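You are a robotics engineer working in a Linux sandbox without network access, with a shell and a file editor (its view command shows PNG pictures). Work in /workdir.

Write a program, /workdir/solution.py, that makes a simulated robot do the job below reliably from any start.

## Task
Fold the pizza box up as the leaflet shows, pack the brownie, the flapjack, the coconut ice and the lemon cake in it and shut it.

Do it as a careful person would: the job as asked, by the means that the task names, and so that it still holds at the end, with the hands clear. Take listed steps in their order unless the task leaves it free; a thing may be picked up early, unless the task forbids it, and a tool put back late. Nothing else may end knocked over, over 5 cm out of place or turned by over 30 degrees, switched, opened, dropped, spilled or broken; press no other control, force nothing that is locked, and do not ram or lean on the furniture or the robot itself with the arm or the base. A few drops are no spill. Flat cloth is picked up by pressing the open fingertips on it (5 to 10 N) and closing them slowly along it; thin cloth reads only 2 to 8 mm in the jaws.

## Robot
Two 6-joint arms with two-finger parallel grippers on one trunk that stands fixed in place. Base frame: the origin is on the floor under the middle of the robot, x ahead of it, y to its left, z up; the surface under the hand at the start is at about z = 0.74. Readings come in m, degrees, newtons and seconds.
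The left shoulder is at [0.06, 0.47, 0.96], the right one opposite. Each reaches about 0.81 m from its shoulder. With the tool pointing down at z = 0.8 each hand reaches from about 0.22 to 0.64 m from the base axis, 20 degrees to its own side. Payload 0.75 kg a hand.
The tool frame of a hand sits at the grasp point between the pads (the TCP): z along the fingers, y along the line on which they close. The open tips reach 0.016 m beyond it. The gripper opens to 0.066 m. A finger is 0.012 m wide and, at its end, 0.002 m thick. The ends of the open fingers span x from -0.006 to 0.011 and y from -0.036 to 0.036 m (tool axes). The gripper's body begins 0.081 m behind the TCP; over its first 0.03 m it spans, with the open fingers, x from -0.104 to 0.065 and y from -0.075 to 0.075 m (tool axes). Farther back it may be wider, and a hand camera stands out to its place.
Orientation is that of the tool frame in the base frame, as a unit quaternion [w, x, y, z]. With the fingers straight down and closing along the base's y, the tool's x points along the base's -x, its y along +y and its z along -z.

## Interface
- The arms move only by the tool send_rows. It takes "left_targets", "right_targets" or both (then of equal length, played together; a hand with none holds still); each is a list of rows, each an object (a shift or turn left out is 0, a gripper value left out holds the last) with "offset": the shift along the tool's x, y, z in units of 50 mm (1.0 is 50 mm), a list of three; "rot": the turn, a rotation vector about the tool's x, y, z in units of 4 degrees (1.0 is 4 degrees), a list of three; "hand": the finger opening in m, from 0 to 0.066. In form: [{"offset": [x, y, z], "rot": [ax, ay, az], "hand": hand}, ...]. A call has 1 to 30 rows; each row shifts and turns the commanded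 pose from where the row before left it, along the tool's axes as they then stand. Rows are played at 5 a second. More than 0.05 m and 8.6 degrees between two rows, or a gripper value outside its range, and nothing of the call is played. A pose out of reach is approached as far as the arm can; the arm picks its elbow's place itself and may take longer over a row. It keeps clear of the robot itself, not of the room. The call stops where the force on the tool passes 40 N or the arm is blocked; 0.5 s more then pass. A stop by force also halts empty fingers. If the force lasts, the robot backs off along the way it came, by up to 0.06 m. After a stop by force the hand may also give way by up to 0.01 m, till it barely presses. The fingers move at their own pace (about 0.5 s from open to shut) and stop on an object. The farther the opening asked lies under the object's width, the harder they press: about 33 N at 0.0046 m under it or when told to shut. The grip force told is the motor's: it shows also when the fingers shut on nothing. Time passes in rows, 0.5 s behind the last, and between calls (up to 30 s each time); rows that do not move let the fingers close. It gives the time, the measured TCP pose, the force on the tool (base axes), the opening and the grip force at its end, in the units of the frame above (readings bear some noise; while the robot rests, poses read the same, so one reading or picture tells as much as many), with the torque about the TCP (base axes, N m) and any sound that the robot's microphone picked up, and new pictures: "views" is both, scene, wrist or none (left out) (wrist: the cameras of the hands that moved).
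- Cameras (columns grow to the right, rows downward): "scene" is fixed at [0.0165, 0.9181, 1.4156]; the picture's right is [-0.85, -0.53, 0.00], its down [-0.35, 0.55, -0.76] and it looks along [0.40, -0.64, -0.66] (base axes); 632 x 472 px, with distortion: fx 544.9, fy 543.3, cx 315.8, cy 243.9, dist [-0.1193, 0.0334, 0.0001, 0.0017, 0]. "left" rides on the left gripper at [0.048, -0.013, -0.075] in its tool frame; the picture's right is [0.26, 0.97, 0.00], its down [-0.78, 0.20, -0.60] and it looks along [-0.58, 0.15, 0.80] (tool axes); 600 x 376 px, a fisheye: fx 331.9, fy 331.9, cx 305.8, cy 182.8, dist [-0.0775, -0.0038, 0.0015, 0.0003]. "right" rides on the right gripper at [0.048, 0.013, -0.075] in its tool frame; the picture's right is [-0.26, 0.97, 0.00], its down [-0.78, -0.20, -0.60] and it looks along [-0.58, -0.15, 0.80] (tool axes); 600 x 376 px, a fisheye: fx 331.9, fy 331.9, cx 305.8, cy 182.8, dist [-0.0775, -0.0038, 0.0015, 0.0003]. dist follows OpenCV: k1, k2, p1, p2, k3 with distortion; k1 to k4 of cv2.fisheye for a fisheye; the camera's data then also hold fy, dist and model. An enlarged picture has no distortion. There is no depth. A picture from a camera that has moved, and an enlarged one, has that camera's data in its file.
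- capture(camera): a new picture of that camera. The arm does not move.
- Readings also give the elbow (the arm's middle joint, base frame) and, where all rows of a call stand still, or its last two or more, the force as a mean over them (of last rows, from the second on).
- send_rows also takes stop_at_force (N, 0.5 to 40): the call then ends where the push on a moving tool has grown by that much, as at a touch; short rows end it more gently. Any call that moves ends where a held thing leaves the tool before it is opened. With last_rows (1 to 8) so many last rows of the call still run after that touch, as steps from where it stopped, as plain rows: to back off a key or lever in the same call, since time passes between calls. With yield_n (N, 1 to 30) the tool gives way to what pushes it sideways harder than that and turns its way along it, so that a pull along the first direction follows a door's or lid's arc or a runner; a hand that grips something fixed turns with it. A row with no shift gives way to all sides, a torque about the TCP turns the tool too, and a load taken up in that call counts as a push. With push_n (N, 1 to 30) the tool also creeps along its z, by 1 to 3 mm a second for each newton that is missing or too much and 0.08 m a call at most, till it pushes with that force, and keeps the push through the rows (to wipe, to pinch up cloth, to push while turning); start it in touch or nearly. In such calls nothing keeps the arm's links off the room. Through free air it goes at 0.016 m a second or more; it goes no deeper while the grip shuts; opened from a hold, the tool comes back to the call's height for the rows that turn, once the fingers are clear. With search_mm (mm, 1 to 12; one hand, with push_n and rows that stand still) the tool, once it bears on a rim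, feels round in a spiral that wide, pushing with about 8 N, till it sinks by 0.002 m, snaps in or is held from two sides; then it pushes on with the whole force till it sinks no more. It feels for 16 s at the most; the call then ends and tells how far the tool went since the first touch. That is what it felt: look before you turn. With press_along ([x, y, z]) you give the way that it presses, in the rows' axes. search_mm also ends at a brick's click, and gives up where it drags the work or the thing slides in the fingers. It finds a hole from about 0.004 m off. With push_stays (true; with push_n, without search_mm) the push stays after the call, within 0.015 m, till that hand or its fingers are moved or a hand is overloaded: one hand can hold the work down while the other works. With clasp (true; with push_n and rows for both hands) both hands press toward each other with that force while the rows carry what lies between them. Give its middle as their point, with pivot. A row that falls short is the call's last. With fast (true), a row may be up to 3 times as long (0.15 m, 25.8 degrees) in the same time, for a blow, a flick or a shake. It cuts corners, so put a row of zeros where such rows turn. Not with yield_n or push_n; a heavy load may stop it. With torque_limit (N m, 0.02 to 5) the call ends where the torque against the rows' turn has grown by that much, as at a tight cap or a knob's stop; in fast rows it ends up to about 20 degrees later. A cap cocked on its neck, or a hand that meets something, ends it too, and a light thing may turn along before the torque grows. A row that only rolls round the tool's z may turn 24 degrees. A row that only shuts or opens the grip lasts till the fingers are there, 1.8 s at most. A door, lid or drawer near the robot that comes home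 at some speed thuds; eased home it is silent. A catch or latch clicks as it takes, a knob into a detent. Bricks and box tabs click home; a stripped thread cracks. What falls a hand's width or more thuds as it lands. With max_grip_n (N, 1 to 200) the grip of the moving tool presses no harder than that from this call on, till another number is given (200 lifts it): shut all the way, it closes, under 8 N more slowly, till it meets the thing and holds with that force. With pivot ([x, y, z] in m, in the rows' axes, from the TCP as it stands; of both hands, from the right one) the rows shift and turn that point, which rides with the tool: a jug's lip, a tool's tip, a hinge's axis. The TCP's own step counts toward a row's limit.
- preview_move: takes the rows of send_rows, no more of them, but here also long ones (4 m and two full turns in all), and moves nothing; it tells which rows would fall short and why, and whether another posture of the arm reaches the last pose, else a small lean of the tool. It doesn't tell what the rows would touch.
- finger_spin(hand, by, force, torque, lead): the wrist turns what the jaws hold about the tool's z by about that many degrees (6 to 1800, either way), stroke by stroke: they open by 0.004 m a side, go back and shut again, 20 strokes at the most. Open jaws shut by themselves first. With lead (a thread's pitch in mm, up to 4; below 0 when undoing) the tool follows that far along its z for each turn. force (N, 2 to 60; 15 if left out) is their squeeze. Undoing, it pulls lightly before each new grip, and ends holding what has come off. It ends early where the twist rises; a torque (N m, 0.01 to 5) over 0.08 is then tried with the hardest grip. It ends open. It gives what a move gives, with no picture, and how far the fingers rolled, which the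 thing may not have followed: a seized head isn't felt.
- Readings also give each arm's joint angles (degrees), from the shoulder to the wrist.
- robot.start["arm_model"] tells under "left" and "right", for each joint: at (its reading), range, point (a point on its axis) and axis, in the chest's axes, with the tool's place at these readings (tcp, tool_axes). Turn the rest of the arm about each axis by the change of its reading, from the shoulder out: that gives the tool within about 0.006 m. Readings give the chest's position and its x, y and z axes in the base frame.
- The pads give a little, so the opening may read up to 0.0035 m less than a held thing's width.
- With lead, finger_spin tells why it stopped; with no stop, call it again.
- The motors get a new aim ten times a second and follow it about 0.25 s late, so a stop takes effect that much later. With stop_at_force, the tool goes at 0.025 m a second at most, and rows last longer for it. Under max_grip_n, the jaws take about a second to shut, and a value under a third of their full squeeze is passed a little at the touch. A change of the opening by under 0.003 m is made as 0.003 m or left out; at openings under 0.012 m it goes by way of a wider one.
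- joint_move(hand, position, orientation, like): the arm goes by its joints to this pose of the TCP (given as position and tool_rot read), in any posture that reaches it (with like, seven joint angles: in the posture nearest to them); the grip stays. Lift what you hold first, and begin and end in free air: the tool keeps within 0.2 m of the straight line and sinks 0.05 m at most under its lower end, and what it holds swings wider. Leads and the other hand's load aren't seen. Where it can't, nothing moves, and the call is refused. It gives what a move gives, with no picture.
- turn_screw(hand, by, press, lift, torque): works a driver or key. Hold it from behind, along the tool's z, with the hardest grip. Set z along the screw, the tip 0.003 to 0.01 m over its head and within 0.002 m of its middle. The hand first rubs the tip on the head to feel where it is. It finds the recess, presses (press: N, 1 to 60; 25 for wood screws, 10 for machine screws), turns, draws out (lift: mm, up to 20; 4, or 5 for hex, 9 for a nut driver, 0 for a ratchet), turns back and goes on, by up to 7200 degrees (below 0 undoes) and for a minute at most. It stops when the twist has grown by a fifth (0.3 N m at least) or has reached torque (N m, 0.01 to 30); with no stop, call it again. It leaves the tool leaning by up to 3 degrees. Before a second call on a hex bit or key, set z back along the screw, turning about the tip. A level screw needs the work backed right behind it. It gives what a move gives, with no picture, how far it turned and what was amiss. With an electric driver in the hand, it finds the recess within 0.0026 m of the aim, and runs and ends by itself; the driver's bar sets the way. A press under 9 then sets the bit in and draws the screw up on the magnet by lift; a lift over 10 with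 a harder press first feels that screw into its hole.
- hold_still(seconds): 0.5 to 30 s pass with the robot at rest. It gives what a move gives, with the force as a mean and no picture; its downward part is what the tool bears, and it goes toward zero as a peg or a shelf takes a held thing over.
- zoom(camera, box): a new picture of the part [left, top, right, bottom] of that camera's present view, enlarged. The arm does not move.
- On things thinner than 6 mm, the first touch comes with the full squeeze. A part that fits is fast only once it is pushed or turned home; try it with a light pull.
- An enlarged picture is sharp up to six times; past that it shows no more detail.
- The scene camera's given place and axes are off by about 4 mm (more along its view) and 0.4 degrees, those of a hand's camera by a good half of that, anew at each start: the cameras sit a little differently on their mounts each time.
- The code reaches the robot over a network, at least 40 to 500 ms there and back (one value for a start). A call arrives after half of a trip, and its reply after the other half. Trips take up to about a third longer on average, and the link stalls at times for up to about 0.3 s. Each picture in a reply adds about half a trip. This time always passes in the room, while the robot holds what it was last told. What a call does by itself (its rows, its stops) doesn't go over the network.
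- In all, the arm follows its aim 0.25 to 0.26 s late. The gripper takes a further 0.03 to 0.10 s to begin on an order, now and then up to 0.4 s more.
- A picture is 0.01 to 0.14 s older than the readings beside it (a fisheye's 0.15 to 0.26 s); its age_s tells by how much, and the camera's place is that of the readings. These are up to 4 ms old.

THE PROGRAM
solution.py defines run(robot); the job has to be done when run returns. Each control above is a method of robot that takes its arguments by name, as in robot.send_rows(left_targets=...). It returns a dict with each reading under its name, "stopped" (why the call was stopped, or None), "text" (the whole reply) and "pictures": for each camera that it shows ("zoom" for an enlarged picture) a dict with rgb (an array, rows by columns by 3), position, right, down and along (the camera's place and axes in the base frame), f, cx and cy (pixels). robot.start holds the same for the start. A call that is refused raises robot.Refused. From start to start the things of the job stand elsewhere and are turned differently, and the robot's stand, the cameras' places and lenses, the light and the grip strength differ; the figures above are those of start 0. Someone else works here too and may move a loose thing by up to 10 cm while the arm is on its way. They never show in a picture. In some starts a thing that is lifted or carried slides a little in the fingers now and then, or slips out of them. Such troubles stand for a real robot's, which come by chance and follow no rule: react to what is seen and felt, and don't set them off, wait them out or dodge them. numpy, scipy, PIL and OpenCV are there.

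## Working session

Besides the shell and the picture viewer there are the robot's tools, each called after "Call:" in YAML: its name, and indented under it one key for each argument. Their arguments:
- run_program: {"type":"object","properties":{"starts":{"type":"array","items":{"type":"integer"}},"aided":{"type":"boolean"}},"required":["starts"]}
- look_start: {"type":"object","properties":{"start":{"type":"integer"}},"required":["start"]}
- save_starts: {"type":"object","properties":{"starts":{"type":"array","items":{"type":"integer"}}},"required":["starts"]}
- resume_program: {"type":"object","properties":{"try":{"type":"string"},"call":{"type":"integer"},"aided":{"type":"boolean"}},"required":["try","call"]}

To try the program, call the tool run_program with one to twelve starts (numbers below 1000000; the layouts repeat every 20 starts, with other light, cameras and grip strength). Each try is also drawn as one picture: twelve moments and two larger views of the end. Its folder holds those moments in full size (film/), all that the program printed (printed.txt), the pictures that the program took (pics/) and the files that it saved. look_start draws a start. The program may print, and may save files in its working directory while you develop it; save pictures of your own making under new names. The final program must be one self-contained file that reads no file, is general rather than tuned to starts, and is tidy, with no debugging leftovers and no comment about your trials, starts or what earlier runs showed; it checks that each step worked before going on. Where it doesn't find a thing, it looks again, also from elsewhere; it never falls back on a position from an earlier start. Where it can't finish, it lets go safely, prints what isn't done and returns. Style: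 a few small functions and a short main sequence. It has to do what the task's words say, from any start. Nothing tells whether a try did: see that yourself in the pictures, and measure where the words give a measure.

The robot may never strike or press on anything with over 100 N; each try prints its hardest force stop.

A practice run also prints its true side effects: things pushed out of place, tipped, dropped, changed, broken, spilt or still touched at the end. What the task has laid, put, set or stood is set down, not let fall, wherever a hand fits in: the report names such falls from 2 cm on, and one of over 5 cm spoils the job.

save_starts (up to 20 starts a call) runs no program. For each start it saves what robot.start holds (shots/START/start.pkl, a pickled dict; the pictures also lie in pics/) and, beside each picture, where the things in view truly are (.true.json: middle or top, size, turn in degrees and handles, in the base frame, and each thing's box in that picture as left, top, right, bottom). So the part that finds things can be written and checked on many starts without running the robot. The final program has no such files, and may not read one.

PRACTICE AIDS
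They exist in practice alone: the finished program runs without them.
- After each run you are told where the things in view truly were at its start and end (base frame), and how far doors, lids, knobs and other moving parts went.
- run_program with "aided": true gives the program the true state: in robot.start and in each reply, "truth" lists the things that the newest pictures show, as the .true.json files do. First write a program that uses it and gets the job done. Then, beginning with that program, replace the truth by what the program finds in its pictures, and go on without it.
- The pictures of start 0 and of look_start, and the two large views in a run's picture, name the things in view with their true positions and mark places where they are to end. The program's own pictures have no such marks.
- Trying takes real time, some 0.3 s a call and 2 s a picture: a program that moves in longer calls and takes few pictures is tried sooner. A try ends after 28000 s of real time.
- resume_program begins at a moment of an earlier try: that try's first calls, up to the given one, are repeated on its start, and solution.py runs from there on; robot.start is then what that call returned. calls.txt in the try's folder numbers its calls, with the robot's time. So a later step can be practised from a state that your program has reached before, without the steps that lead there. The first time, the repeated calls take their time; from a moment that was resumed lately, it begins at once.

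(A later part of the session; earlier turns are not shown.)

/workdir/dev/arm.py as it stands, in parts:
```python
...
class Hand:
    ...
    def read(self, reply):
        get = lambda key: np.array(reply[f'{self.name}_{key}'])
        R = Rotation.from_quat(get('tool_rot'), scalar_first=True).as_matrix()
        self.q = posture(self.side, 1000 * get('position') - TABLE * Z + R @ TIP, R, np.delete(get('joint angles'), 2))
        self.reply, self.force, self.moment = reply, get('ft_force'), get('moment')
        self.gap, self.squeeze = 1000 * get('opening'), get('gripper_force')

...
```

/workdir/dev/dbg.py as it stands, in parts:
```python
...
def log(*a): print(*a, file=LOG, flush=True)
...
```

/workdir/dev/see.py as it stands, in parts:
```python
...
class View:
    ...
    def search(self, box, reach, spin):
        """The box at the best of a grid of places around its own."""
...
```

```bash
cd /workdir; cat dev/see.py
```

```text
# ------------------------------------------------------------------ the box as hinged panels
def mirrored(half):
    return half + [(-u, v) for u, v in half[::-1]]


def make_panels():
    """name: (parent, middle of its crease, direction from the crease outward, outline), all as laid flat."""
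    panels = {
        'floor': (None, (0, 0), 0, mirrored([(86.5, -91.6), (86.5, 91.6)])),
        'front': ('floor', (0, -91.6), -90, mirrored([(88.5, -142.6), (88.5, -91.6)])),
        'top': ('front', (0, -142.6), -90, mirrored([(84.5, -149.3), (84.5, -142.6)])),
        'inner': ('top', (0, -149.3), -90, mirrored([(31, -198), (32, -201), (64, -201), (65, -198), (82, -198),
                                                     (84.5, -149.3)])),
        'back': ('floor', (0, 91.6), 90, mirrored([(87, 91.6), (87, 143)])),
        'lid': ('back', (0, 143), 90, mirrored([(81.6, 143), (81.6, 316)])),
        'flap': ('lid', (0, 316), 90, mirrored([(78, 316), (66.5, 358.5)]))}
    wing = [(81.6, 150), (91, 151.5), (99, 156), (108, 166), (117, 179), (126, 196), (126, 293), (81.6, 309.5)]
    ear = [(90, 88.3), (136.5, 88.3), (136.5, 127), (126, 147.5), (90, 147.5)]
    for name, s in (('near', -1), ('far', 1)):
        outline = [(86.5 * s, -88.3), (138 * s, -88.3), (138 * s, 88.3), (86.5 * s, 88.3)]
        panels[f'{name} side'] = ('floor', (86.5 * s, 0), 90 - 90 * s, outline)
        panels[f'{name} wing'] = ('lid', (81.6 * s, 245), 90 - 90 * s, [(u * s, v) for u, v in wing])
        for end, e in (('front', -1), ('back', 1)):
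            panels[f'{name} {end} ear'] = (f'{name} side', (113 * s, 88.3 * e), 90 * e, [(u * s, v * e) for u, v in ear])
    return panels


def edge_points(outline):
    """Points along an outline in the card's middle plane, with their outward normals."""
    corners = np.c_[outline, np.full(len(outline), 1.5)]
    sense = np.sign(cv2.contourArea(np.float32(outline), True))
    found = [(a + (b - a) * s / norm(b - a), sense * np.cross(b - a, Z) / norm(b - a))
             for a, b in zip(corners, np.roll(corners, -1, 0)) for s in np.arange(3, norm(b - a) - 2, 4)]
    return np.array(found).transpose(1, 0, 2)


PANELS = make_panels()
NAMES = list(PANELS)
EDGES = [edge_points(outline) for *_, outline in PANELS.values()]
EDGE_OWNER = np.concatenate([np.full(edge.shape[1], i) for i, edge in enumerate(EDGES)])
EDGE_POINT, EDGE_NORMAL = np.concatenate(EDGES, 1)


class Box:
    """Where the box lies (x, y, yaw) and how far each of its creases is folded.

    `doubts` tells how unsure some of the folds are, `outcomes` what else the last step may have led to,
    and `finished` holds the folds that are to change no more."""

    def __init__(self, place, folds=None):
        self.place, self.folds = np.array(place, float), dict(folds or dict.fromkeys(NAMES, 0.0))
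        self.doubts, self.outcomes, self.finished = {}, [], {}

    def bent(self, folds):
        return Box(self.place, {**self.folds, **folds})

    def guesses(self):
        return [self.bent(folds) for folds in ({}, *self.outcomes)]

    def expect(self, name, fold, doubt):
        self.folds[name], self.doubts[name] = fold, doubt

    def finish(self, folds):
        self.finished.update(folds)
        self.folds.update(folds)

    def axes(self):
        return rot(Z, self.place[2])

    def at(self, u, v, z=0):
        return vec(*self.place[:2], 0) + self.axes() @ vec(u, v, z)

    def frames(self):
        """For each panel, the turn and shift that take it from the flat blank into the world."""
        frames = {None: (self.axes(), self.at(0, 0))}
        for name, (parent, crease, outward, _) in PANELS.items():
            (R, t), pivot = frames[parent], vec(*crease, 1.5)
            fold = rot(vec(sin(outward), -cos(outward), 0), self.folds[name])
            frames[name] = R @ fold, t + R @ (pivot - fold @ pivot)
        return [np.array([frames[name][k] for name in NAMES]) for k in (0, 1)]

    def point(self, name, u, v, z=1.5):
        """Where the point (u, v, z) of the flat blank now is, on the named panel."""
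        R, t = (part[NAMES.index(name)] for part in self.frames())
        return R @ vec(u, v, z) + t

    def top(self):
        return max(guess.edges(Z)[0][:, 2].max() for guess in self.guesses())

    def edges(self, eye, which=slice(None)):
        """Edge points as they show from `eye`, their outward normals and the directions they run in."""
        R, t = (part[EDGE_OWNER[which]] for part in self.frames())
        p, out = np.einsum('nij,nj->ni', R, EDGE_POINT[which]) + t, np.einsum('nij,nj->ni', R, EDGE_NORMAL[which])
        face = R[:, :, 2] * np.sign(np.sum(R[:, :, 2] * (eye - p), 1))[:, None]
        return p + 1.5 * face * (np.sum(out * (eye - p), 1) < 0)[:, None], out, np.cross(face, out)

    def covers(self, eye, points):
        """Whether the rays from `eye` through the points meet the box."""
        hit = np.zeros(len(points), bool)
        for (*_, outline), R, t in zip(PANELS.values(), *self.frames()):
            o, d = (eye - t) @ R, (points - eye) @ R
            s = (1.5 - o[2]) / (d[:, 2] + 1e-9)
            corners = cv2.convexHull(np.float32(outline))[:, 0]
            a, b = np.roll(corners, -1, 0) - corners, (o + s[:, None] * d)[:, None, :2] - corners
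            hit |= (s > 0) & np.all(a[:, 0] * b[..., 1] > a[:, 1] * b[..., 0], 1)
        return hit

    def outline(self, eye):
        """The edge points on the box's silhouette from `eye`, and unit steps from them away from the box."""
        p, out, along = self.edges(eye)
        away = np.cross(along, p - eye)
        away *= (np.sign(np.sum(away * out, 1)) / norm(away))[:, None]
        inside, outside, farther = self.covers(eye, np.concatenate([p + s * away for s in (-3.5, 1.2, 7)])).reshape(3, -1)
        which = np.flatnonzero(inside & ~outside & ~farther)
        which = which[np.unique(np.round(90 * (p[which] - eye) / norm(p[which] - eye)[:, None]), True, axis=0)[1]]
        return which, p[which], away[which]


# ------------------------------------------------------------------ seeing the box
TABLE_COLOUR = vec(122, 149, 168)


class View:
    """A hand camera's picture. `kind` is 2 on card and -2 on the table, 1 or -1 where it may be one of them, else 0."""

    def __init__(self, picture, hand):
        self.picture, self.hand, self.q = picture, hand, hand.q.copy()
        self.develop()

    def develop(self):
        """Apply the hand's calibration as it now stands."""
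        self.eye, self.axes = self.hand.camera(self.q, self.hand.offsets, self.hand.mount_error)
        raw, smooth = self.picture['rgb'], lambda image: cv2.GaussianBlur(np.float32(image), (0, 0), 0.7)
        burnt = raw > 251
        self.rgb = smooth(raw * np.where(burnt.sum(2, keepdims=True) > 1, 1, self.hand.gains))
        self.contrast = self.rgb[..., 0] + 20 * smooth(burnt[..., 0]) - self.rgb[..., 2]
        self.warmth = self.contrast / (self.rgb.sum(2) + 60)
        self.kind = np.float32(np.digitize(self.warmth, (-0.04, 0.025, 0.08, 0.115)) - 2)
        self.kind[(self.kind == -1) & (abs(self.rgb[..., 1] - 130) > 60)] = 0

    def balance(self):
        """Take the camera's colour cast from the table, if the picture shows enough of it."""
        table = self.rgb[(self.kind < -1) & (self.rgb[..., 1] > 70)]
        if len(table) > 25000:
            gains = self.hand.gains * TABLE_COLOUR / np.median(table, 0)
            self.hand.gains = gains / gains.mean()
            self.develop()
        return self

    def project(self, points, nudge=np.zeros(6)):
        """Pixels of world points; `nudge` shifts and turns the camera about the hand's fingertips."""
        pivot = self.eye + self.axes @ vec(0, 30, 100)
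        d = ((points - pivot - nudge[:3]) @ rot(nudge[3:]) + pivot - self.eye) @ self.axes
        r, c = norm(d[..., :2]) + 1e-9, self.picture
        t = np.minimum(np.arctan2(r, d[..., 2]), 1.5)
        t = t * np.polyval([*c['dist'][3::-1], 1], t * t) if 'dist' in c else np.tan(t)
        return d[..., :2] * (t / r)[..., None] * (c['f'], c.get('fy', c['f'])) + (c['cx'], c['cy'])

    def enlarged(self, point):
        """A new picture of the part of this one round a point; it is exposed for that part alone."""
        corner = np.clip(self.project(point) - 120, 0, np.subtract(self.rgb.shape[1::-1], 240)).astype(int)
        reply = self.hand.robot.zoom(camera=self.hand.name, box=np.r_[corner, corner + 240].tolist())
        return View(reply['pictures']['zoom'], self.hand)

    def sample(self, image, pixels, order=1):
        return ndimage.map_coordinates(image, [pixels[..., 1], pixels[..., 0]], order=order)

    def agreement(self, box):
        """How many points of the box's silhouette have card just inside and table just outside, and how many have not."""
        _, p, away = box.outline(self.eye)
        blur = norm(p - self.eye)[:, None] / 160
        deep, inside, outside, beyond = (self.sample(self.kind, self.project(p + (s + np.sign(s) * blur) * away), 0)
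                                         for s in (-3, -1.5, 1.5, 3))
        on_table = (self.hand.table_end - self.eye[0]) * (self.eye[2] - p[:, 2]) > (p[:, 0] - self.eye[0]) * self.eye[2]
        return np.sum((inside > 0) & (outside < 0)), np.sum((deep < -1) & (inside < -1) | (outside > 1) & (beyond > 1) & on_table)

    def score(self, box):
        return np.subtract(*self.agreement(box))

    def search(self, box, reach, spin):
        """The box at the best of a grid of places around its own."""
        _, p, away = box.outline(self.eye)
        steps = np.arange(-reach, reach + 1, 10.0)
        shifts = np.stack(np.meshgrid(steps, steps, [0]), -1).reshape(-1, 1, 3)
        centre, best = box.at(0, 0), (-np.inf, 0)
        for turn in np.arange(-spin, spin + 1, 3.0):
            inside, outside = (self.sample(self.kind, self.project(
                (p[::4] + s * away[::4] - centre) @ rot(Z, turn).T + centre + shifts), 0) for s in (-9, 9))
            scores = np.sum((inside > 0) & (outside < 0), 1) - 0.5 * np.sum((inside < -1) | (outside > 1), 1)
            if scores.max() > best[0]:
                best = scores.max(), vec(*shifts[scores.argmax(), 0, :2], turn)
        return Box(box.place + best[1], box.folds)

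    def edge_offsets(self, pixels, normals, reach):
        """Distances along the normals to the nearest change from card to table (NaN where there is none)."""
        steps = np.arange(-reach - 3, reach + 3.1, 0.5)
        line = pixels[:, None] + steps[:, None] * normals[:, None]
        contrast, kind = self.sample(self.contrast, line), self.sample(self.kind, line, 0)
        slope = contrast[:, 4:-8] - contrast[:, 8:-4]
        strength = np.where((kind[:, :-12] > 0) & (kind[:, 12:] < 0), slope, 0) * (1 - 0.3 * abs(steps[6:-6]) / reach)
        rows, best = np.arange(len(pixels)), np.clip(strength.argmax(1), 1, slope.shape[1] - 2)
        before, at, after = (slope[rows, best + k] for k in (-1, 0, 1))
        fine = np.clip(0.5 * (before - after) / np.minimum(before - 2 * at + after, -1e-3), -1, 1)
        return np.where(strength[rows, best] > 10, steps[6:-6][best] + 0.5 * fine, np.nan)

    def fit(self, box, place_sd, camera_sd, fold_sd):
        """Fit the box's place, its folds and the camera to the silhouette.

        Returns the fitted box, the camera's nudge, the covariance and the number of edge points that agree."""
        names = list(fold_sd)
        sd = np.r_[np.repeat(place_sd, (2, 1)), np.repeat(camera_sd, 3), [fold_sd[name] for name in names]]
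        x = np.zeros(len(sd))
        model = lambda x: Box(box.place + x[:3], {**box.folds, **{n: box.folds[n] + d for n, d in zip(names, x[9:])}})
        for reach in (30, 20, 12, 7, 4, 3):
            which, p, away = model(x).outline(self.eye)
            pixels = self.project(p, x[3:9])
            normals = self.project(p + away, x[3:9]) - pixels
            normals /= norm(normals)[:, None] + 1e-9
            offsets = self.edge_offsets(pixels, normals, reach)
            which, pixels, normals, offsets = (a[np.isfinite(offsets)] for a in (which, pixels, normals, offsets))
            J = np.transpose([np.sum((self.project(model(y).edges(self.eye, which)[0], y[3:9]) - pixels) * normals, 1)
                              for y in x + 1e-4 * np.eye(len(x))]) / 1e-4
            step, scale = np.zeros(len(x)), max(0.6, reach / 6)
            for _ in range(10):
                weight = 0.3 / (scale ** 2 + (offsets - J @ step) ** 2)
                information = J.T @ (J * weight[:, None]) + np.diag(sd ** -2.0)
                step = np.linalg.solve(information, J.T @ (weight * offsets) - x / sd ** 2)
            x = x + step
        return model(x), x[3:9], np.linalg.inv(information), np.sum(abs(offsets - J @ step) < 1.2)

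    def refold(self, box, name, doubt):
        """The box with one fold at the angle, near its own, that matches the picture best."""
        trials = [(box.bent({name: box.folds[name] + change}), change)
                  for change in np.arange(-3 * doubt, 3 * doubt + 1, 4) if box.folds[name] + change > -20]
        return max(trials, key=lambda trial: self.score(trial[0]) - (trial[1] / doubt) ** 2)[0]

    def match(self, guess, doubts):
        """The box near `guess` that fits the picture best, and how unsure its folds then are."""
        seen = self.fit(guess, (8, 3), (0.5, 0.15), {})[0]
        for name in (name for name, doubt in doubts.items() if doubt > 8):
            seen = self.refold(seen, name, doubts[name])
        seen, _, covariance, _ = self.fit(seen, (8, 3), (0.5, 0.15), doubts)
        return seen, dict(zip(doubts, np.sqrt(np.diag(covariance)[9:])))

    def follow(self, box, reach=60, spin=12):
        """Bring the box's place and folds up to date, if the picture shows it well; tells whether it does."""
        guesses = [(guess, 5) for guess in box.guesses()]
        found = [self.search(guess, reach, spin) for guess, _ in guesses]
        guesses += [(guess, 0) for guess in found if norm((guess.place - box.place) * (1, 1, 3)) > 11]
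        for least_doubt, tolerance in ((2, 0.12), (9, 0.3)):
            doubts = {name: max(least_doubt, box.doubts.get(name, 0)) for name in NAMES if box.folds[name] > 5 or name in box.doubts}
            fits = [(*self.match(guess, doubts), favour) for guess, favour in guesses]
            seen, doubts, _ = max(fits, key=lambda fit: self.score(fit[0]) + fit[2])
            agreeing, against = self.agreement(seen)
            if agreeing >= 30 and against <= tolerance * agreeing:
                box.place, box.folds, box.outcomes = seen.place, {**seen.folds, **box.finished}, []
                box.doubts = {name: max(3.5, doubts[name]) for name in box.doubts}
                return True
        return False
```

```bash
cd /workdir; cat > tmp/wings.py <<'E'
import glob,re,os
for d in sorted(glob.glob('runs/0[5678]*_start*')):
    f=d+'/log.txt'
    if not os.path.exists(f): continue
    t=open(f).read().split('\n')
    stage=None; sub=None; st={}
    for l in t:
        if l.startswith('-- '): sub=l[3:].strip()
        if l.startswith('--- '): stage=l[4:].strip(); sub=stage
        if ' seen ' in l[:10] and stage in('fold_lid','raise_lid','pack','shut_lid'):
            m=re.search(r'fw=(-?\d+)',l); n=re.search(r'nw=(-?\d+)',l)
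            if sub=='shut_lid' and sub in st: continue
            st[sub]=(m and int(m.group(1)), n and int(n.group(1)))
    if 'near wing' in st:
        v=[st.get(k,(None,None)) for k in('far wing','near wing','flap','raise_lid','shut_lid')]
        fw=[x[0] for x in v if x[0]]; nw=[x[1] for x in v[1:] if x[1]]
        tr=[l for l in t if l.startswith('TROUBLE')]
        print(d[5:],'fw',fw,'nw',nw,'DIFF' if max(fw)-min(fw)>2 or max(nw)-min(nw)>2 else '', tr[:1])
E
python3 tmp/wings.py | tail -130
```

```text
Traceback (most recent call last):
  File "/workdir/tmp/wings.py", line 18, in <module>
    print(d[5:],'fw',fw,'nw',nw,'DIFF' if max(fw)-min(fw)>2 or max(nw)-min(nw)>2 else '', tr[:1])
                                                               ~~~^^^^
ValueError: max() iterable argument is empty
```

```bash
cd /workdir; cat dev/room.py; cat dev/arm.py
```

```text
# ------------------------------------------------------------------ finding room
CELL = 5.0
XS, YS = np.arange(60, 860, CELL), np.arange(-520, 920, CELL)
CELLS = np.stack(np.meshgrid(XS, YS, [0.0], indexing='ij'), -1)[:, :, 0]
PLACES = np.mgrid[240:481:10, 20:441:14, -32:33:8].reshape(3, -1).T.astype(float)
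HANDY_PLACE = vec(370, 160, 0)
ENOUGH, AMPLE = 7, 20


class Table:
    """Where the slab lies, where the table's near edge is, and how far back it is clear at each y."""

    def __init__(self, views, box, cakes):
        bare = box.covers(box.at(0, 0, 1e5), CELLS.reshape(-1, 3)).reshape(CELLS.shape[:2])
        for view in views:
            bare |= (view.sample(view.warmth, view.project(CELLS), 0) < -0.055) & (norm(CELLS - view.eye) < 3 * view.eye[2])
        bare = ndimage.binary_closing(bare, iterations=2)
        slab = ~bare & (np.min([norm(CELLS[..., :2] - cake[:2]) for cake in cakes], 0) < 90)
        run = np.zeros(bare.shape)
        for i in range(len(XS)):
            run[i] = (run[i - 1] + CELL) * (bare[i] | slab[i])
        rows = run.max(0) > 200
        ends = XS[run.argmax(0)]
        self.near = np.percentile((ends - run.max(0))[rows], 30) + CELL
        self.far = ndimage.minimum_filter1d(np.interp(YS, YS[rows], ends[rows]), 5)
        self.slab = CELL * (ndimage.distance_transform_edt(~slab) - ndimage.distance_transform_edt(slab)) - 8

    def off_slab(self, points):
        cells = np.array([points[..., 0] - XS[0], points[..., 1] - YS[0]]) / CELL
        return ndimage.map_coordinates(self.slab, cells[..., None], order=1, mode='nearest')[..., 0]

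    def clearance(self, points):
        """How far the points are from the leaflet and the other things at the back, and from the slab."""
        x, y, z = np.moveaxis(points, -1, 0)
        return np.minimum(np.interp(y, YS, self.far) + LEAFLET_SLOPE * z - x, np.maximum(self.off_slab(points), z - 30))


def off_platform(points):
    """How far the points are from the platform that the arms stand on."""
    return np.maximum(points[..., 0] - 178, np.maximum(points[..., 2] - 100, 20 - points[..., 2]))


class Bench:
    """The two hands, the box, the cakes and the table, as far as they are known."""

    def __init__(self, robot):
        self.robot, self.left, self.right = robot, Hand(robot, 'left'), Hand(robot, 'right')
        self.left.other, self.right.other = self.right, self.left
        self.box = self.cakes = self.table = None
        self.stops, self.filled = 0, []

    def moved(self, points, places):
        """Where the points would be if they went with the box to each of the places."""
        turns = rot(Z, places[:, 2] - self.box.place[2])
        return (points - self.box.at(0, 0)) @ turns.transpose(0, 2, 1) + (places * (1, 1, 0))[:, None]

    def box_room(self, places):
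        points = self.moved(self.box.edges(Z)[0][::3], places)
        corners = self.moved(np.array([self.box.at(-86.5, v) for v in (-90, 90)]), places)
        return np.minimum(np.minimum(self.table.clearance(points), off_platform(points) + 10).min(1),
                          corners[..., 0].min(1) - self.table.near) + 5

    def hand_room(self, hand, way, places):
        """The least room that the hand has along the way, in mm, with a degree of a joint's range as 1.5 mm."""
        q, room, turns = NEUTRAL, np.inf, rot(Z, places[:, 2] - self.box.place[2])
        for p, R, gap, load in [(vec(*way[0][0][:2], max(110, way[0][0][2])), *way[0][1:3], FREE), *way]:
            shape = np.r_[[0 * X, Y * gap / 2, -Y * gap / 2], hull(gap)]
            points, joints = self.moved(p + shape @ R.T, places), posture(hand.side, p, R)
            q = posture(hand.side, points[:, 0], turns @ R, q)
            true, read = (kinematics(hand.side, joints + k * (hand.give(joints, load)[0] - hand.offsets)) for k in (0, 1))
            drift = read[0] - true[0] + shape @ (read[1] - true[1]).T
            room = np.minimum(room, np.min([
                1.5 * slack(q - hand.offsets), REACH + 3 - norm(wrist(hand.side, points[:, 0], turns @ R)),
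                self.table.clearance(points[:, 3:]).min(1),
                off_platform(points[:, 3:] + drift[3:]).min(1), off_platform(points[:, 3:]).min(1) + 4,
                points[:, :3, 0].min(1) - self.table.near + 100 * (p[2] > 12)], 0))
        return room

    def rooms(self, options, places):
        """The room for each option, a list of (hand, way), at each place; the earlier options are preferred."""
        return np.array([np.minimum(AMPLE, np.min([self.hand_room(*part, places) for part in option], 0)) - 0.5 * i
                         for i, option in enumerate(options.values())])

    def room(self, options):
        return self.rooms(options, self.box.place[None]).max()

    def choose(self, options):
        return list(options)[self.rooms(options, self.box.place[None]).argmax()]

    def look_over(self, u, v, turn=-90):
        """Look at the box from above the point (u, v), or at the same part of it from as near as the left hand can go."""
        self.right.park()
        self.left.height = max(110, self.box.top() + 35)
        p, yaw = self.box.at(u, v, max(125, self.left.height)), self.box.place[2] + turn
        target = p + 70 * vec(cos(yaw), sin(yaw), 0)
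        poses = [(spot, tool(atan(*(target - spot)[1::-1]) + swerve), OPEN, FREE)
                 for spot in np.linspace(p, vec(310, 280, p[2] + 40), 7) for swerve in (0, 30, -30)]
        self.left.travel(*poses[self.choose({i: [(self.left, [pose])] for i, pose in enumerate(poses)})][:3])
        return self.left.look().follow(self.box)

    def inspect(self, u, v, turn=-90):
        """See how the box lies; if it is not where it was, search for it from higher up."""
        for du, dv, y, yaw in ((0, 0, 0, 0), (-40, 40, 100, -90), (40, 70, -60, 40), (0, -50, 160, -30)):
            if self.look_over(u + du, v + dv, turn):
                return
            self.left.travel(vec(290, max(160, self.box.place[1] + 70 + y), max(240, self.left.height)), tool(yaw), OPEN)
            self.left.look().follow(self.box, 130, 45)
        raise Trouble('the box is not to be seen clearly')

    def handles(self):
        """The ways to take the box by a standing side, which may lean in as long as its ears are straight."""
        box = self.box
        return {(name, turn, lean): [(self.left, [(box.bent({name: box.folds[name] + lean}).point(name, u, 0),
                                                   tool(box.place[2] + turn, lean, box.place[2] + 90 + 90 * np.sign(u)), 34, FREE)])]
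                for lean in (0, 20) for name, u in (('near side', -115), ('far side', 115)) for turn in (-90, 90)
                if box.folds[name] > 50 and not (lean and box.folds[f'{name[:-5]} back ear'] > 20)}

    def carry(self, way, place):
        """Slide the box to a new place by the side that `way` leads to, ending with a pull that draws the side upright."""
        hand, box, (p, R, opening, _) = self.left, self.box, way[0]
        hand.travel(p + 50 * Z, R, opening)
        hand.go(p, R)
        hand.grip(0, 28)
        places = np.r_[np.linspace(box.place, place - 0.06 * (p - box.at(0, 0, p[2])), 5)[1:], [place]]
        hand.move(*[(point[0], rot(Z, yaw - box.place[2]) @ R, None, FREE)
                    for point, yaw in zip(self.moved(p[None], places), places[:, 2])], step=20)
        box.place = place.copy()
        hand.grip(22, 200)
        hand.go(hand.goal()[0] + 50 * Z)

    def arrange(self, options):
        """Slide the box to a better place if none of the options has room where it is; tells whether it was moved."""
        room = lambda places: np.minimum(self.rooms(options, places).max(0), self.box_room(places))
        here, handles = self.box.place[None], self.handles()
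        if room(here)[0] >= ENOUGH - 4 + 5 * self.stops or not handles:
            return False
        path = np.linspace(here, PLACES, 13)[1:]
        clear = np.min([self.box_room(places) for places in path], 0) > min(ENOUGH, self.box_room(here)[0] - 3)
        reach = np.minimum(self.rooms(handles, here), np.min([self.rooms(handles, places) for places in path[2::3]], 0))
        worth = np.where(clear & (reach.max(0) > 0), room(PLACES), -np.inf)
        best = np.argmax(worth - 0.025 * norm((PLACES - HANDY_PLACE) * (1, 1, 4)))
        if worth[best] < room(here)[0] + 4:
            return False
        handle = list(handles)[reach[:, best].argmax()]
        self.carry(handles[handle][0][1], PLACES[best])
        if self.box.folds[handle[0]] < 80:
            self.box.expect(handle[0], self.box.folds[handle[0]] + 4, 4)
        return True

    def prepare(self, options, *viewpoint):
        """Bring the box to where one of options() has room, and return the key of the option to use."""
        for _ in range(3):
            if not self.arrange(options()):
                break
            self.inspect(*viewpoint)
        return self.choose(options())

    def withdraw(self):
        """Let go with both hands and park them, whichever can go first."""
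        self.right.retreat()
        self.left.retreat()
        for hand in (self.right, self.left, self.right):
            with suppress(Stopped):
                hand.park()

    def persist(self, what, done, step, tries):
        """Repeat a step till done() sees that it has worked; after a stop the hands draw back first."""
        self.stops = 0
        for tries_left in range(tries, -1, -1):
            try:
                if done():
                    self.box.doubts.clear()
                    return
                if tries_left:
                    step()
            except Stopped:
                self.stops += 1
                self.withdraw()
        raise Trouble(what)


"""Fold the pizza box, pack the four cakes and shut it.

Lengths are in mm and angles in degrees. The world frame is the base frame with z = 0 on the table.
The box frame has its origin in the middle of the box's floor, v toward the lid and u across.
"""
import re
from contextlib import suppress
from itertools import cycle

import cv2
import numpy as np
from scipy import ndimage
from scipy.optimize import least_squares
from scipy.spatial.transform import Rotation

X, Y, Z = np.eye(3)
TABLE = 740.0
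DOWN = np.diag([-1.0, 1.0, -1.0])
OPEN = 66.0


class Trouble(Exception):
    """A step that cannot be done."""


class Stopped(Trouble):
    """A move that was cut short."""


def rot(axis, degrees=1.0):
    return Rotation.from_rotvec(np.multiply.outer(degrees, axis), degrees=True).as_matrix()


def rotvec(R):
    return Rotation.from_matrix(R).as_rotvec(degrees=True)


def sin(degrees):
    return np.sin(np.radians(degrees))


def cos(degrees):
    return np.cos(np.radians(degrees))


def atan(y, x):
    return np.degrees(np.arctan2(y, x))


def norm(v):
    return np.linalg.norm(v, axis=-1)


def vec(*values):
    return np.array(values, float)


# ------------------------------------------------------------------ arms
UPPER, FORE, WRIST, REACH = np.hypot(60, 300), 300.0, 199.7, 600.0
TIP = vec(2.5, 0, 16)
FLANGE = np.array([[0, 0, 1], [0, 1, 0], [-1, 0, 0.0]])
LIMITS = np.array([[-175, 175], [-102, 68], [24, 176], [-172, 172], [8, 124], [-172, 172.0]])
NEUTRAL = vec(0, 0, 90, 0, 60, 0)
STIFFNESS = vec(68, 280, 215, 74, 130, 22)
SAG = vec(0, 2.3, 2.0, 5, 4, 0)


def tool(yaw, lean=0, toward=0):
    """Fingers down, turned by `yaw`, with the wrist leaning toward the compass direction `toward`."""
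    return rot(vec(-sin(toward), cos(toward), 0), lean) @ rot(Z, yaw) @ DOWN


def shoulder(side):
    return vec(60, 470 * side, 960 - TABLE)


def kinematics(side, q):
    """The point between the fingertips, the tool's axes, and each joint's axis and place."""
    p, R, joints = shoulder(side), np.eye(3), []
    links = (0 * X, vec(60, 0, 300), 0 * X, FORE * X, 0 * X, WRIST * X + FLANGE @ TIP)
    for axis, angle, link in zip((-side * Z, Y, Y, -side * X, Y, -side * X), q - vec(0, 0, 90, 0, 0, 0), links):
        joints.append((R @ axis, p))
        R = R @ rot(axis, angle)
        p = p + R @ link
    return p, R @ FLANGE, np.array(joints)


def wrist(side, p, R):
    """The wrist's place, from the shoulder."""
    return p - R @ (TIP + WRIST * Z) - shoulder(side)


def posture(side, p, R, near=NEUTRAL):
    """The joint angles that put the fingertips at p with axes R, with the wrist's rolls nearest to `near`."""
    w = wrist(side, p, R)
    d = np.clip(norm(w), 10, UPPER + FORE - 1e-3)
    heading, rise = atan(w[..., 1], w[..., 0]), atan(w[..., 2], norm(w[..., :2]))
    a = np.degrees(np.arccos((UPPER ** 2 + d ** 2 - FORE ** 2) / (2 * UPPER * d)))
    b = np.degrees(np.arccos((FORE ** 2 + d ** 2 - UPPER ** 2) / (2 * FORE * d)))
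    M = (rot(Y, rise - b) @ rot(Z, -heading) @ R @ FLANGE.T).T
    q = np.stack([-side * heading, 90 - rise - a - atan(60, 300), a + b + atan(60, 300), -side * atan(M[0, 1], -M[0, 2]),
                  atan(np.hypot(M[0, 1], M[0, 2]), M[0, 0]), -side * atan(M[1, 0], M[2, 0])], -1)
    return near + (q - near + 180) % 360 - 180


def slack(q):
    """Degrees left to the nearest joint limit or to a straight wrist."""
    return np.minimum(q - LIMITS[:, 0], LIMITS[:, 1] - q).min(-1)


def above(side, p, R, height):
    """The point over p at `height` or more, drawn toward the shoulder as far as the arm's reach requires."""
    p = vec(*p[:2], max(height, p[2]))
    x, y, z = wrist(side, p, R)
    return p - vec(x, y, 0) * max(0, 1 - np.sqrt(REACH ** 2 - z ** 2) / np.hypot(x, y))


def hull(gap):
    """The outermost points of a hand, from its fingertips' middle in tool axes."""
    half = [(x * (6 + 0.34 * z), gap / 2 + 2 + 0.38 * z, -z) for z in (25, 48, 66) for x in (1, -1)]
    half += [(16, 75, -88), (-20, 75, -88), (16, 75, -114), (-20, 75, -114),
             (63, 28, -86), (63, 28, -110), (-110, 22, -105), (-114, 22, -150), (0, 35, -216)]
    return np.array(half + [(x, -y, z) for x, y, z in half])


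def push(force, lever=0 * X):
    """The load of a force (N) that the hand is to exert at `lever` from the fingertips' middle."""
    return np.r_[force, np.cross(lever, force) / 1000]


FREE = push(0 * X)


class Hand:
    """One arm, commanded in true poses: joint offsets, sag, friction and softness are allowed for.

    A waypoint is (fingertips' middle, tool axes, opening, load), with the load as `push` gives it."""

    def __init__(self, robot, name):
        self.robot, self.name, self.side = robot, name, 1 if name == 'left' else -1
        self.offsets, self.mount_error, self.gains = np.zeros(6), np.zeros(6), np.ones(3)
        self.opening, self.parked, self.height, self.other, self.table_end = OPEN, False, 110, None, 1000
        self.read(robot.start)
        picture, (p, R, _) = robot.start['pictures'][name], kinematics(self.side, self.q)
        axes = np.transpose([picture['right'], picture['down'], picture['along']])
        self.mount = (R.T @ (1000 * np.array(picture['position']) - TABLE * Z - p),
                      R.T @ Rotation.from_matrix(axes).as_matrix())
        self.sync()

    def read(self, reply):
        get = lambda key: np.array(reply[f'{self.name}_{key}'])
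        R = Rotation.from_quat(get('tool_rot'), scalar_first=True).as_matrix()
        self.q = posture(self.side, 1000 * get('position') - TABLE * Z + R @ TIP, R, np.delete(get('joint angles'), 2))
        self.reply, self.force, self.moment = reply, get('ft_force'), get('moment')
        self.gap, self.squeeze = 1000 * get('opening'), get('gripper_force')

    def sync(self):
        """Command the pose that the arm is in, so that the rows have a known pose to count from."""
        self.aim, self.target, self.load, self.lead, self.trim = self.q, self.q, FREE, np.zeros(6), np.zeros(6)
        self.sent = self.q + self.give(self.q, FREE)[0]
        p, R, _ = kinematics(self.side, self.sent)
        try:
            self.read(self.robot.joint_move(
                hand=self.name, position=list((p - R @ TIP + TABLE * Z) / 1000), like=list(np.insert(self.sent, 2, 0)),
                orientation=list(Rotation.from_matrix(R).as_quat(scalar_first=True))))
            self.synced = True
        except self.robot.Refused:
            self.sent, self.synced = self.q, False

    def give(self, q, load):
        """How far each joint must be commanded past q to bear the arm and the load, and the play of its friction."""
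        p, R, joints = kinematics(self.side, q)
        tip, mass = (np.cross(joints[:, 0], point - joints[:, 1]) / 1000 for point in (p, p - 116 * R[:, 2]))
        bend = np.degrees(np.c_[tip, joints[:, 0]] @ load / STIFFNESS)
        return SAG * mass[:, 2] + bend, vec(0.23, 1.58 * abs(mass[1, 2]), 0.45, 0.17, 0.13, 0.3)

    def pose(self):
        return kinematics(self.side, self.q + self.offsets)[:2]

    def goal(self):
        return kinematics(self.side, self.aim + self.offsets)[:2]

    def camera(self, q, offsets, mount_error):
        p, R, _ = kinematics(self.side, q + offsets)
        return p + R @ (self.mount[0] + mount_error[:3]), R @ rot(mount_error[3:]) @ self.mount[1]

    def rows(self, q, opening, load):
        """One row to the joint angles q, or two where one would be too long."""
        give, play = self.give(q, load)
        self.lead = np.clip(self.lead + 7 * (q + self.trim - self.target), -play, play)
        self.target = q + self.trim
        p0, R0, _ = kinematics(self.side, self.sent)
        self.aim, self.load, self.sent = q, load, q + give + self.trim + self.lead
        p1, R1, _ = kinematics(self.side, self.sent)
        shift, turn = R0.T @ (p1 - R1 @ TIP - p0 + R0 @ TIP), rotvec(R0.T @ R1)
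        n = int(max(norm(shift) / 49, norm(turn) / 8.5)) + 1
        grip = {} if opening is None else {'hand': float(np.clip(opening, 0, OPEN)) / 1000}
        self.opening = self.opening if opening is None else opening
        return [{'offset': list(shift @ rot(turn, i / n) / 50 / n), 'rot': list(turn / 4 / n), **grip} for i in range(n)]

    def steps(self, waypoints, step):
        """Joint angles, opening and load for each row along straight lines through the waypoints."""
        q, p0, R0, g0, f0 = self.aim + self.offsets, *self.goal(), self.opening, self.load
        for p, R, g, f in waypoints:
            r, t = rotvec(R @ R0.T), 0
            dt = full = 1 / np.ceil(max(norm(p - p0) / step, norm(r) / 7.6, norm(f - f0) / 3.5, 0.1))
            while t < 1 - 1e-6:
                s = min(1, t + dt)
                then = posture(self.side, p0 + s * (p - p0), rot(r, s) @ R0, q)
                if slack(then - self.offsets) < min(0, slack(q - self.offsets) - 0.5):
                    raise Stopped(f'the {self.name} arm cannot reach far enough')
                if abs(then - q).max() > 16:
                    dt /= 2
                    continue
                q, t, dt = then, s, min(full, 2 * dt)
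                yield q - self.offsets, None if g is None else g0 + s * (g - g0), f0 + s * (f - f0)
            p0, R0, g0, f0 = p, R, g0 if g is None else g, f

    def play(self, steps, **options):
        """Play the steps, going on after a slip in the fingers; tells whether there was none."""
        steps, self.parked = list(steps), False
        rows = [(i, row) for i, step in enumerate(steps) for row in self.rows(*step)]
        for first in range(0, len(rows), 30):
            owners, targets = zip(*rows[first:first + 30])
            reply = self.robot.send_rows(**{self.name + '_targets': list(targets)}, **options)
            self.read(reply)
            if reply['stopped'] or 'out of reach' in reply['text']:
                self.sync()
                if f'{self.other.name} hand' in (reply['stopped'] or ''):
                    self.other.read(reply)
                    self.other.sync()
                slip = re.search(r'(?:row (\d+).*)?held thing left', reply['stopped'] or '')
                if not slip:
                    raise Stopped(f'the {self.name} arm was held up')
                self.play(steps[owners[int(slip[1] or 0) - 1]:], **options)
                return False
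        if norm(self.load[:3]) > 12 and norm(self.force) < 4:
            self.sync()
            raise Stopped(f'the {self.name} hand presses on nothing')
        return True

    def move(self, *waypoints, step=35, **options):
        return self.play(self.steps(waypoints, step), **options)

    def go(self, p, R=None, opening=None, load=FREE, **options):
        return self.move((p, self.goal()[1] if R is None else R, opening, load), **options)

    def grip(self, opening, newtons):
        return self.play([(self.aim, opening, self.load)], max_grip_n=newtons)

    def travel(self, p, R, opening=None, height=None):
        """Go up as far as the joints allow, swing across above the work by the joints, and go down to p."""
        (here, attitude), height = self.goal(), height or self.height
        rises = [(above(self.side, here, attitude, z), attitude, None, FREE) for z in (min(110, height), height) if here[2] < z - 5]
        steps = []
        with suppress(Stopped):
            steps.extend(self.steps(rises, 40))
        start = (steps[-1][0] if steps else self.aim) + self.offsets
        end = posture(self.side, above(self.side, p, R, height), R)
        if slack(end - self.offsets) < 0:
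            raise Stopped(f'the {self.name} arm cannot reach far enough')
        way = [kinematics(self.side, q) for q in np.linspace(start, end, 11)]
        pace = max(max(norm(a[0] - b[0]) / 42, norm(rotvec(a[1].T @ b[1])) / 7.8) for a, b in zip(way, way[1:]))
        for q in np.linspace(start, end, int(max(10 * pace, abs(end - start).max() / 16)) + 2)[1:]:
            point, axes, _ = kinematics(self.side, q)
            steps.append((posture(self.side, above(self.side, point, axes, height), axes, q) - self.offsets, opening, FREE))
        self.trim = np.zeros(6)
        self.play(steps)
        if not self.synced or norm(self.pose()[0] - self.goal()[0]) > 12:
            self.sync()
            self.play(steps[-1:])
        if p[2] < height:
            self.go(p, R)

    def park(self):
        if not self.parked:
            self.travel(vec(280, 410 * self.side, 240 + 30 * self.side), tool(0), OPEN, max(140, self.height, self.goal()[0][2]))
            self.parked = True

    def retreat(self):
        """Ease the grip, and draw back and up out of whatever the hand was doing."""
        p, R = self.pose()
        if p[2] < 110:
            with suppress(Stopped):
                self.go(p, R)
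                self.grip(min(OPEN, self.gap + 28), 200)
            with suppress(Stopped):
                self.move(*[(above(self.side, p - 15 * R[:, 2], R, z), R, None, FREE) for z in (0, 125)])

    def settle(self, tolerance=2):
        """Correct what is left between the hand and its goal."""
        for _ in range(3):
            (p, _), (goal, R) = self.pose(), self.goal()
            if norm(goal - p) < tolerance:
                return
            self.trim = self.trim + posture(self.side, goal + 0.7 * (goal - p), R, self.aim) - self.offsets - self.aim
            self.play([(self.aim, None, self.load)])

    def look(self):
        self.play([(self.aim, None, self.load)])
        return View(self.robot.capture(camera=self.name)['pictures'][self.name], self)
```

```bash
cd /workdir; sed -i "s/'DIFF' if max(fw)-min(fw)>2 or max(nw)-min(nw)>2 else ''/'DIFF' if fw and nw and (max(fw)-min(fw)>2 or max(nw)-min(nw)>2) else ''/" tmp/wings.py; python3 tmp/wings.py | tail -120 | cut -c1-150
```

```text
067_start2 fw [84, 84, 84] nw [86, 86]  ["TROUBLE Trouble('the inner wall is not locked') "]
067_start3 fw [88, 88, 88] nw [90, 90]  ["TROUBLE Trouble('the inner wall is not locked') "]
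067_start5 fw [85, 84, 84] nw [91, 91]  ["TROUBLE Trouble('the inner wall is not locked') "]
067_start8 fw [85, 85, 85] nw [90, 90]  ["TROUBLE Trouble('the inner wall is not locked') "]
068_start0 fw [88, 88, 88] nw [86, 86]  ["TROUBLE Trouble('the inner wall is not locked') "]
068_start1 fw [88, 87, 87] nw [88, 88]  ["TROUBLE Trouble('the inner wall is not locked') "]
068_start10 fw [89, 89, 89, 89, 89] nw [86, 85, 85, 85]  ["TROUBLE Trouble('the lid is not shut') "]
068_start13 fw [86, 86] nw [89]  ["TROUBLE Trouble('the box is not to be seen clearly') "]
068_start15 fw [86, 82, 82] nw [93, 93] DIFF ["TROUBLE Trouble('the inner wall is not locked') "]
068_start17 fw [84, 84, 84, 84, 84] nw [88, 88, 88, 88]  ["TROUBLE Trouble('the lid is not shut') "]
068_start19 fw [85, 85, 85, 85, 85] nw [87, 87, 87, 87]  ["TROUBLE Trouble('the lid is not shut') "]
068_start2 fw [84, 84] nw [88]  ["TROUBLE Trouble('the box is not to be seen clearly') "]
068_start7 fw [87, 87] nw [83]  ["TROUBLE Trouble('the box is not to be seen clearly') "]
068_start8 fw [85, 85, 85] nw [87, 87]  ["TROUBLE Trouble('the inner wall is not locked') "]
069_start100 fw [89, 89, 89, 89, 89] nw [84, 84, 84, 84]  []
069_start101 fw [87, 87, 87, 87, 87] nw [85, 84, 84, 84]  ["TROUBLE Trouble('the lid is not shut') "]
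069_start104 fw [92, 92, 92, 92] nw [84, 84, 84]  ["TROUBLE Trouble('the lemon cake is not in the box') "]
069_start106 fw [86, 86, 86, 86, 86] nw [88, 88, 88, 88]  []
069_start108 fw [90, 89, 89, 89, 89] nw [89, 89, 89, 89]  ["TROUBLE Trouble('the lid is not shut') "]
069_start109 fw [86, 86, 86, 86] nw [86, 86, 86]  ["TROUBLE Trouble('the brownie is not in the box') "]
069_start111 fw [85, 85, 85, 85, 85] nw [85, 85, 85, 85]  []
069_start112 fw [87, 87, 87, 87] nw [87, 87, 87]  ["TROUBLE Trouble('the coconut ice is not in the box') "]
069_start114 fw [83, 83, 83, 83, 83] nw [86, 86, 86, 86]  ["TROUBLE Trouble('the lid is not shut') "]
069_start115 fw [92, 92, 92, 92] nw [87, 87, 87]  ["TROUBLE Trouble('the brownie is not in the box') "]
070_start103 fw [88, 88, 88, 88, 88] nw [89, 89, 89, 89]  []
070_start118 fw [89, 88, 88, 88, 88] nw [90, 90, 90, 90]  []
070_start122 fw [84, 84, 84, 84, 84] nw [90, 90, 90, 90]  []
070_start125 fw [87, 87, 87, 87] nw [84, 84, 84]  ["TROUBLE Trouble('the lemon cake is not in the box') "]
070_start127 fw [86, 86, 86, 86, 86] nw [86, 86, 86, 86]  []
070_start130 fw [89, 88, 88, 88, 88] nw [90, 90, 90, 90]  []
070_start132 fw [86, 86, 86, 86, 86] nw [88, 88, 88, 88]  []
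070_start133 fw [87, 87, 87, 87, 87] nw [87, 87, 87, 87]  []
070_start135 fw [87, 87, 87, 87, 87] nw [86, 85, 85, 85]  []
070_start136 fw [85, 85, 85, 85, 85] nw [85, 85, 85, 85]  []
070_start137 fw [88, 88, 88, 88, 88] nw [88, 88, 88, 88]  []
070_start139 fw [87, 84, 84, 84] nw [91, 91, 91] DIFF ["TROUBLE Trouble('the lemon cake is not to be seen') "]
071_start140 fw [88, 88, 87, 87, 87] nw [86, 86, 86, 86]  []
071_start141 fw [92, 87, 87, 87] nw [90, 89, 89] DIFF ["TROUBLE Trouble('the brownie is not to be seen') "]
071_start144 fw [87, 86, 86, 86, 86] nw [90, 90, 90, 90]  []
071_start145 fw [85, 85, 85, 85, 85] nw [92, 92, 92, 92]  []
071_start146 fw [91, 91, 91, 91] nw [86, 86, 86]  ["TROUBLE Trouble('the flapjack is not in the box') "]
071_start147 fw [84, 84, 83, 83, 83] nw [89, 89, 89, 89]  []
071_start148 fw [88, 87, 87, 87, 87] nw [89, 89, 89, 89]  []
071_start149 fw [86, 86, 86, 86, 86] nw [88, 88, 88, 88]  []
071_start151 fw [84, 84, 84, 84, 84] nw [91, 91, 91, 91]  []
071_start154 fw [89, 89, 89, 89, 89] nw [91, 91, 91, 91]  []
071_start156 fw [85, 83, 83, 83, 83] nw [93, 93, 93, 93]  []
071_start159 fw [83, 83, 83, 83, 83] nw [86, 86, 86, 86]  []
072_start160 fw [91, 90, 90, 90, 90] nw [83, 83, 83, 83]  []
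072_start161 fw [88, 88, 88, 88, 88] nw [87, 87, 87, 87]  []
072_start162 fw [86, 86, 86, 86, 86] nw [87, 87, 87, 87]  []
072_start163 fw [85, 85, 85, 85, 85] nw [84, 84, 84, 84]  []
072_start165 fw [88, 88, 88, 88, 88] nw [88, 88, 88, 88]  []
072_start166 fw [86, 86, 86, 86, 86] nw [88, 87, 87, 87]  []
072_start172 fw [85, 85, 85, 85, 85] nw [84, 84, 84, 84]  []
072_start174 fw [87, 87, 87] nw [85, 85]  ["TROUBLE Trouble('the inner wall is not locked') "]
072_start175 fw [90, 90, 90, 90, 90] nw [86, 86, 86, 86]  []
072_start177 fw [83, 83, 83, 83, 83] nw [89, 88, 88, 88]  []
072_start178 fw [94, 94, 94, 94, 94] nw [88, 88, 88, 88]  []
072_start179 fw [87, 87, 87, 87, 87] nw [92, 92, 92, 91]  []
075_start201 fw [90, 90, 90, 90, 90] nw [86, 86, 86, 86]  []
075_start204 fw [84, 84, 83, 83, 83] nw [91, 91, 91, 91]  ["TROUBLE Trouble('the lid is not shut') "]
075_start207 fw [85, 85] nw [20]  ["TROUBLE Trouble('the box is not to be seen clearly') "]
075_start208 fw [90, 90, 90, 90, 90] nw [86, 86, 86, 86]  []
075_start209 fw [84, 84, 84, 84, 83] nw [89, 89, 89, 89]  []
075_start210 fw [87, 87, 87, 87, 87] nw [83, 83, 83, 83]  []
075_start211 fw [85, 85, 85, 85, 85] nw [91, 91, 91, 91]  []
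075_start212 fw [89, 89, 89, 89, 89] nw [89, 89, 89, 89]  []
075_start213 fw [86, 82, 82, 82, 82] nw [91, 91, 91, 91] DIFF []
075_start214 fw [84, 84, 84, 84, 84] nw [89, 89, 89, 89]  []
075_start215 fw [87, 87, 87, 87, 87] nw [87, 87, 87, 87]  ["TROUBLE Trouble('the lid is not shut') "]
075_start216 fw [89, 85, 85] nw [91, 91] DIFF ["TROUBLE Trouble('the box is not to be seen clearly') "]
076_start179 fw [90, 90, 90, 90, 90] nw [89, 89, 89, 89]  []
076_start204 fw [90, 90, 90, 90, 90] nw [96, 96, 96, 95]  []
076_start207 fw [92, 92, 92, 92, 92] nw [96, 96, 96, 96]  []
076_start213 fw [91, 91, 90, 90, 90] nw [93, 93, 93, 93]  []
076_start215 fw [94, 94, 94, 94, 94] nw [85, 85, 85, 85]  []
076_start216 fw [92, 86, 86, 86, 86] nw [99, 99, 99, 99] DIFF []
076_start220 fw [91, 91, 91, 91, 91] nw [96, 96, 95, 95]  []
076_start221 fw [92, 92, 92, 92, 91] nw [97, 97, 97, 97]  []
076_start222 fw [97, 97, 96, 96, 96] nw [95, 95, 95, 95]  []
076_start223 fw [96, 95, 95, 95, 95] nw [96, 96, 96, 96]  []
076_start225 fw [91, 91, 91, 90, 90] nw [92, 92, 92, 92]  []
076_start226 fw [94, 93, 93, 93, 93] nw [96, 96, 96, 96]  []
084_start230 fw [92, 87, 87, 87, 87] nw [99, 99, 99, 99] DIFF []
084_start231 fw [98, 97, 97, 97, 97] nw [93, 93, 93, 93]  []
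084_start232 fw [90, 90, 90, 90, 90] nw [88, 87, 87, 87]  []
084_start233 fw [91, 84, 84, 84, 84] nw [100, 99, 99, 99] DIFF []
084_start234 fw [95, 95, 95, 95, 95] nw [92, 92, 92, 92]  []
084_start235 fw [91, 91, 91, 91, 91] nw [91, 91, 91, 91]  []
084_start237 fw [90, 89, 89, 89, 89] nw [95, 95, 95, 95]  []
084_start238 fw [91, 90, 90, 90, 90] nw [92, 92, 92, 92]  []
084_start242 fw [91, 91, 91, 91, 91] nw [89, 89, 89, 89]  []
084_start243 fw [97, 90, 90, 90, 90] nw [98, 98, 98, 98] DIFF []
084_start248 fw [92, 92, 92, 92, 92] nw [94, 94, 93, 93]  []
084_start249 fw [91, 91, 91, 91, 91] nw [96, 96, 96, 96]  []
088_start114 fw [100, 100, 100, 100, 100] nw [95, 95, 95, 95]  []
088_start118 fw [90, 89, 89, 89] nw [98, 98, 98]  ["TROUBLE ValueError('operands could not be broadcast together with shapes (4,) (3,) ') Traceback (m
088_start130 fw [90, 90, 90, 90] nw [93, 93, 93]  ["TROUBLE ValueError('operands could not be broadcast together with shapes (4,) (3,) ') Traceback (m
088_start144 fw [90, 89, 89, 89, 89] nw [96, 96, 96, 96]  []
088_start242 fw [91, 91, 91, 90] nw [93, 93, 93]  ["TROUBLE Trouble('the brownie is not in the box') "]
088_start319 fw [91, 89, 89, 89] nw [98, 98, 98]  ["TROUBLE ValueError('operands could not be broadcast together with shapes (4,) (3,) ') Traceback (m
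088_start325 fw [94, 86, 86, 86] nw [99, 99, 99] DIFF ["TROUBLE ValueError('operands could not be broadcast together with shapes (4,) (3,) ') Tracebac
088_start328 fw [90, 89, 89, 89, 89] nw [97, 97, 97, 97]  []
088_start329 fw [96, 96, 96, 96, 96] nw [94, 94, 94, 94]  []
088_start331 fw [92, 92, 92, 92, 92] nw [94, 94, 94, 94]  []
088_start333 fw [91, 91, 91, 91, 91] nw [91, 91, 91, 91]  []
088_start337 fw [91, 91, 91, 91] nw [94, 94, 94]  ["TROUBLE ValueError('operands could not be broadcast together with shapes (4,) (3,) ') Traceback (m
089_start118 fw [89, 89, 89, 89, 89] nw [96, 96, 96, 96]  []
089_start130 fw [95, 95, 95, 95, 95] nw [90, 90, 90, 90]  []
089_start242 fw [92, 92, 92, 91, 91] nw [94, 94, 93, 93]  []
089_start319 fw [92, 92, 92, 92, 92] nw [94, 94, 94, 94]  []
089_start325 fw [92, 92, 92, 91, 91] nw [91, 91, 91, 91]  []
089_start331 fw [92, 80, 80, 80, 80] nw [99, 98, 98, 98] DIFF ["TROUBLE Trouble('the lid is not shut') "]
089_start337 fw [91, 90, 90, 90, 90] nw [91, 91, 91, 91]  []
089_start341 fw [94, 94, 94, 94, 94] nw [88, 88, 88, 88]  []
089_start343 fw [95, 95, 95, 95, 95] nw [90, 90, 90, 89]  []
089_start346 fw [94, 93, 93, 93, 93] nw [93, 93, 93, 93]  []
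089_start347 fw [91, 91, 90, 90, 90] nw [98, 98, 98, 98]  []
089_start352 fw [92, 92, 92, 92, 92] nw [94, 94, 94, 94]  []
```

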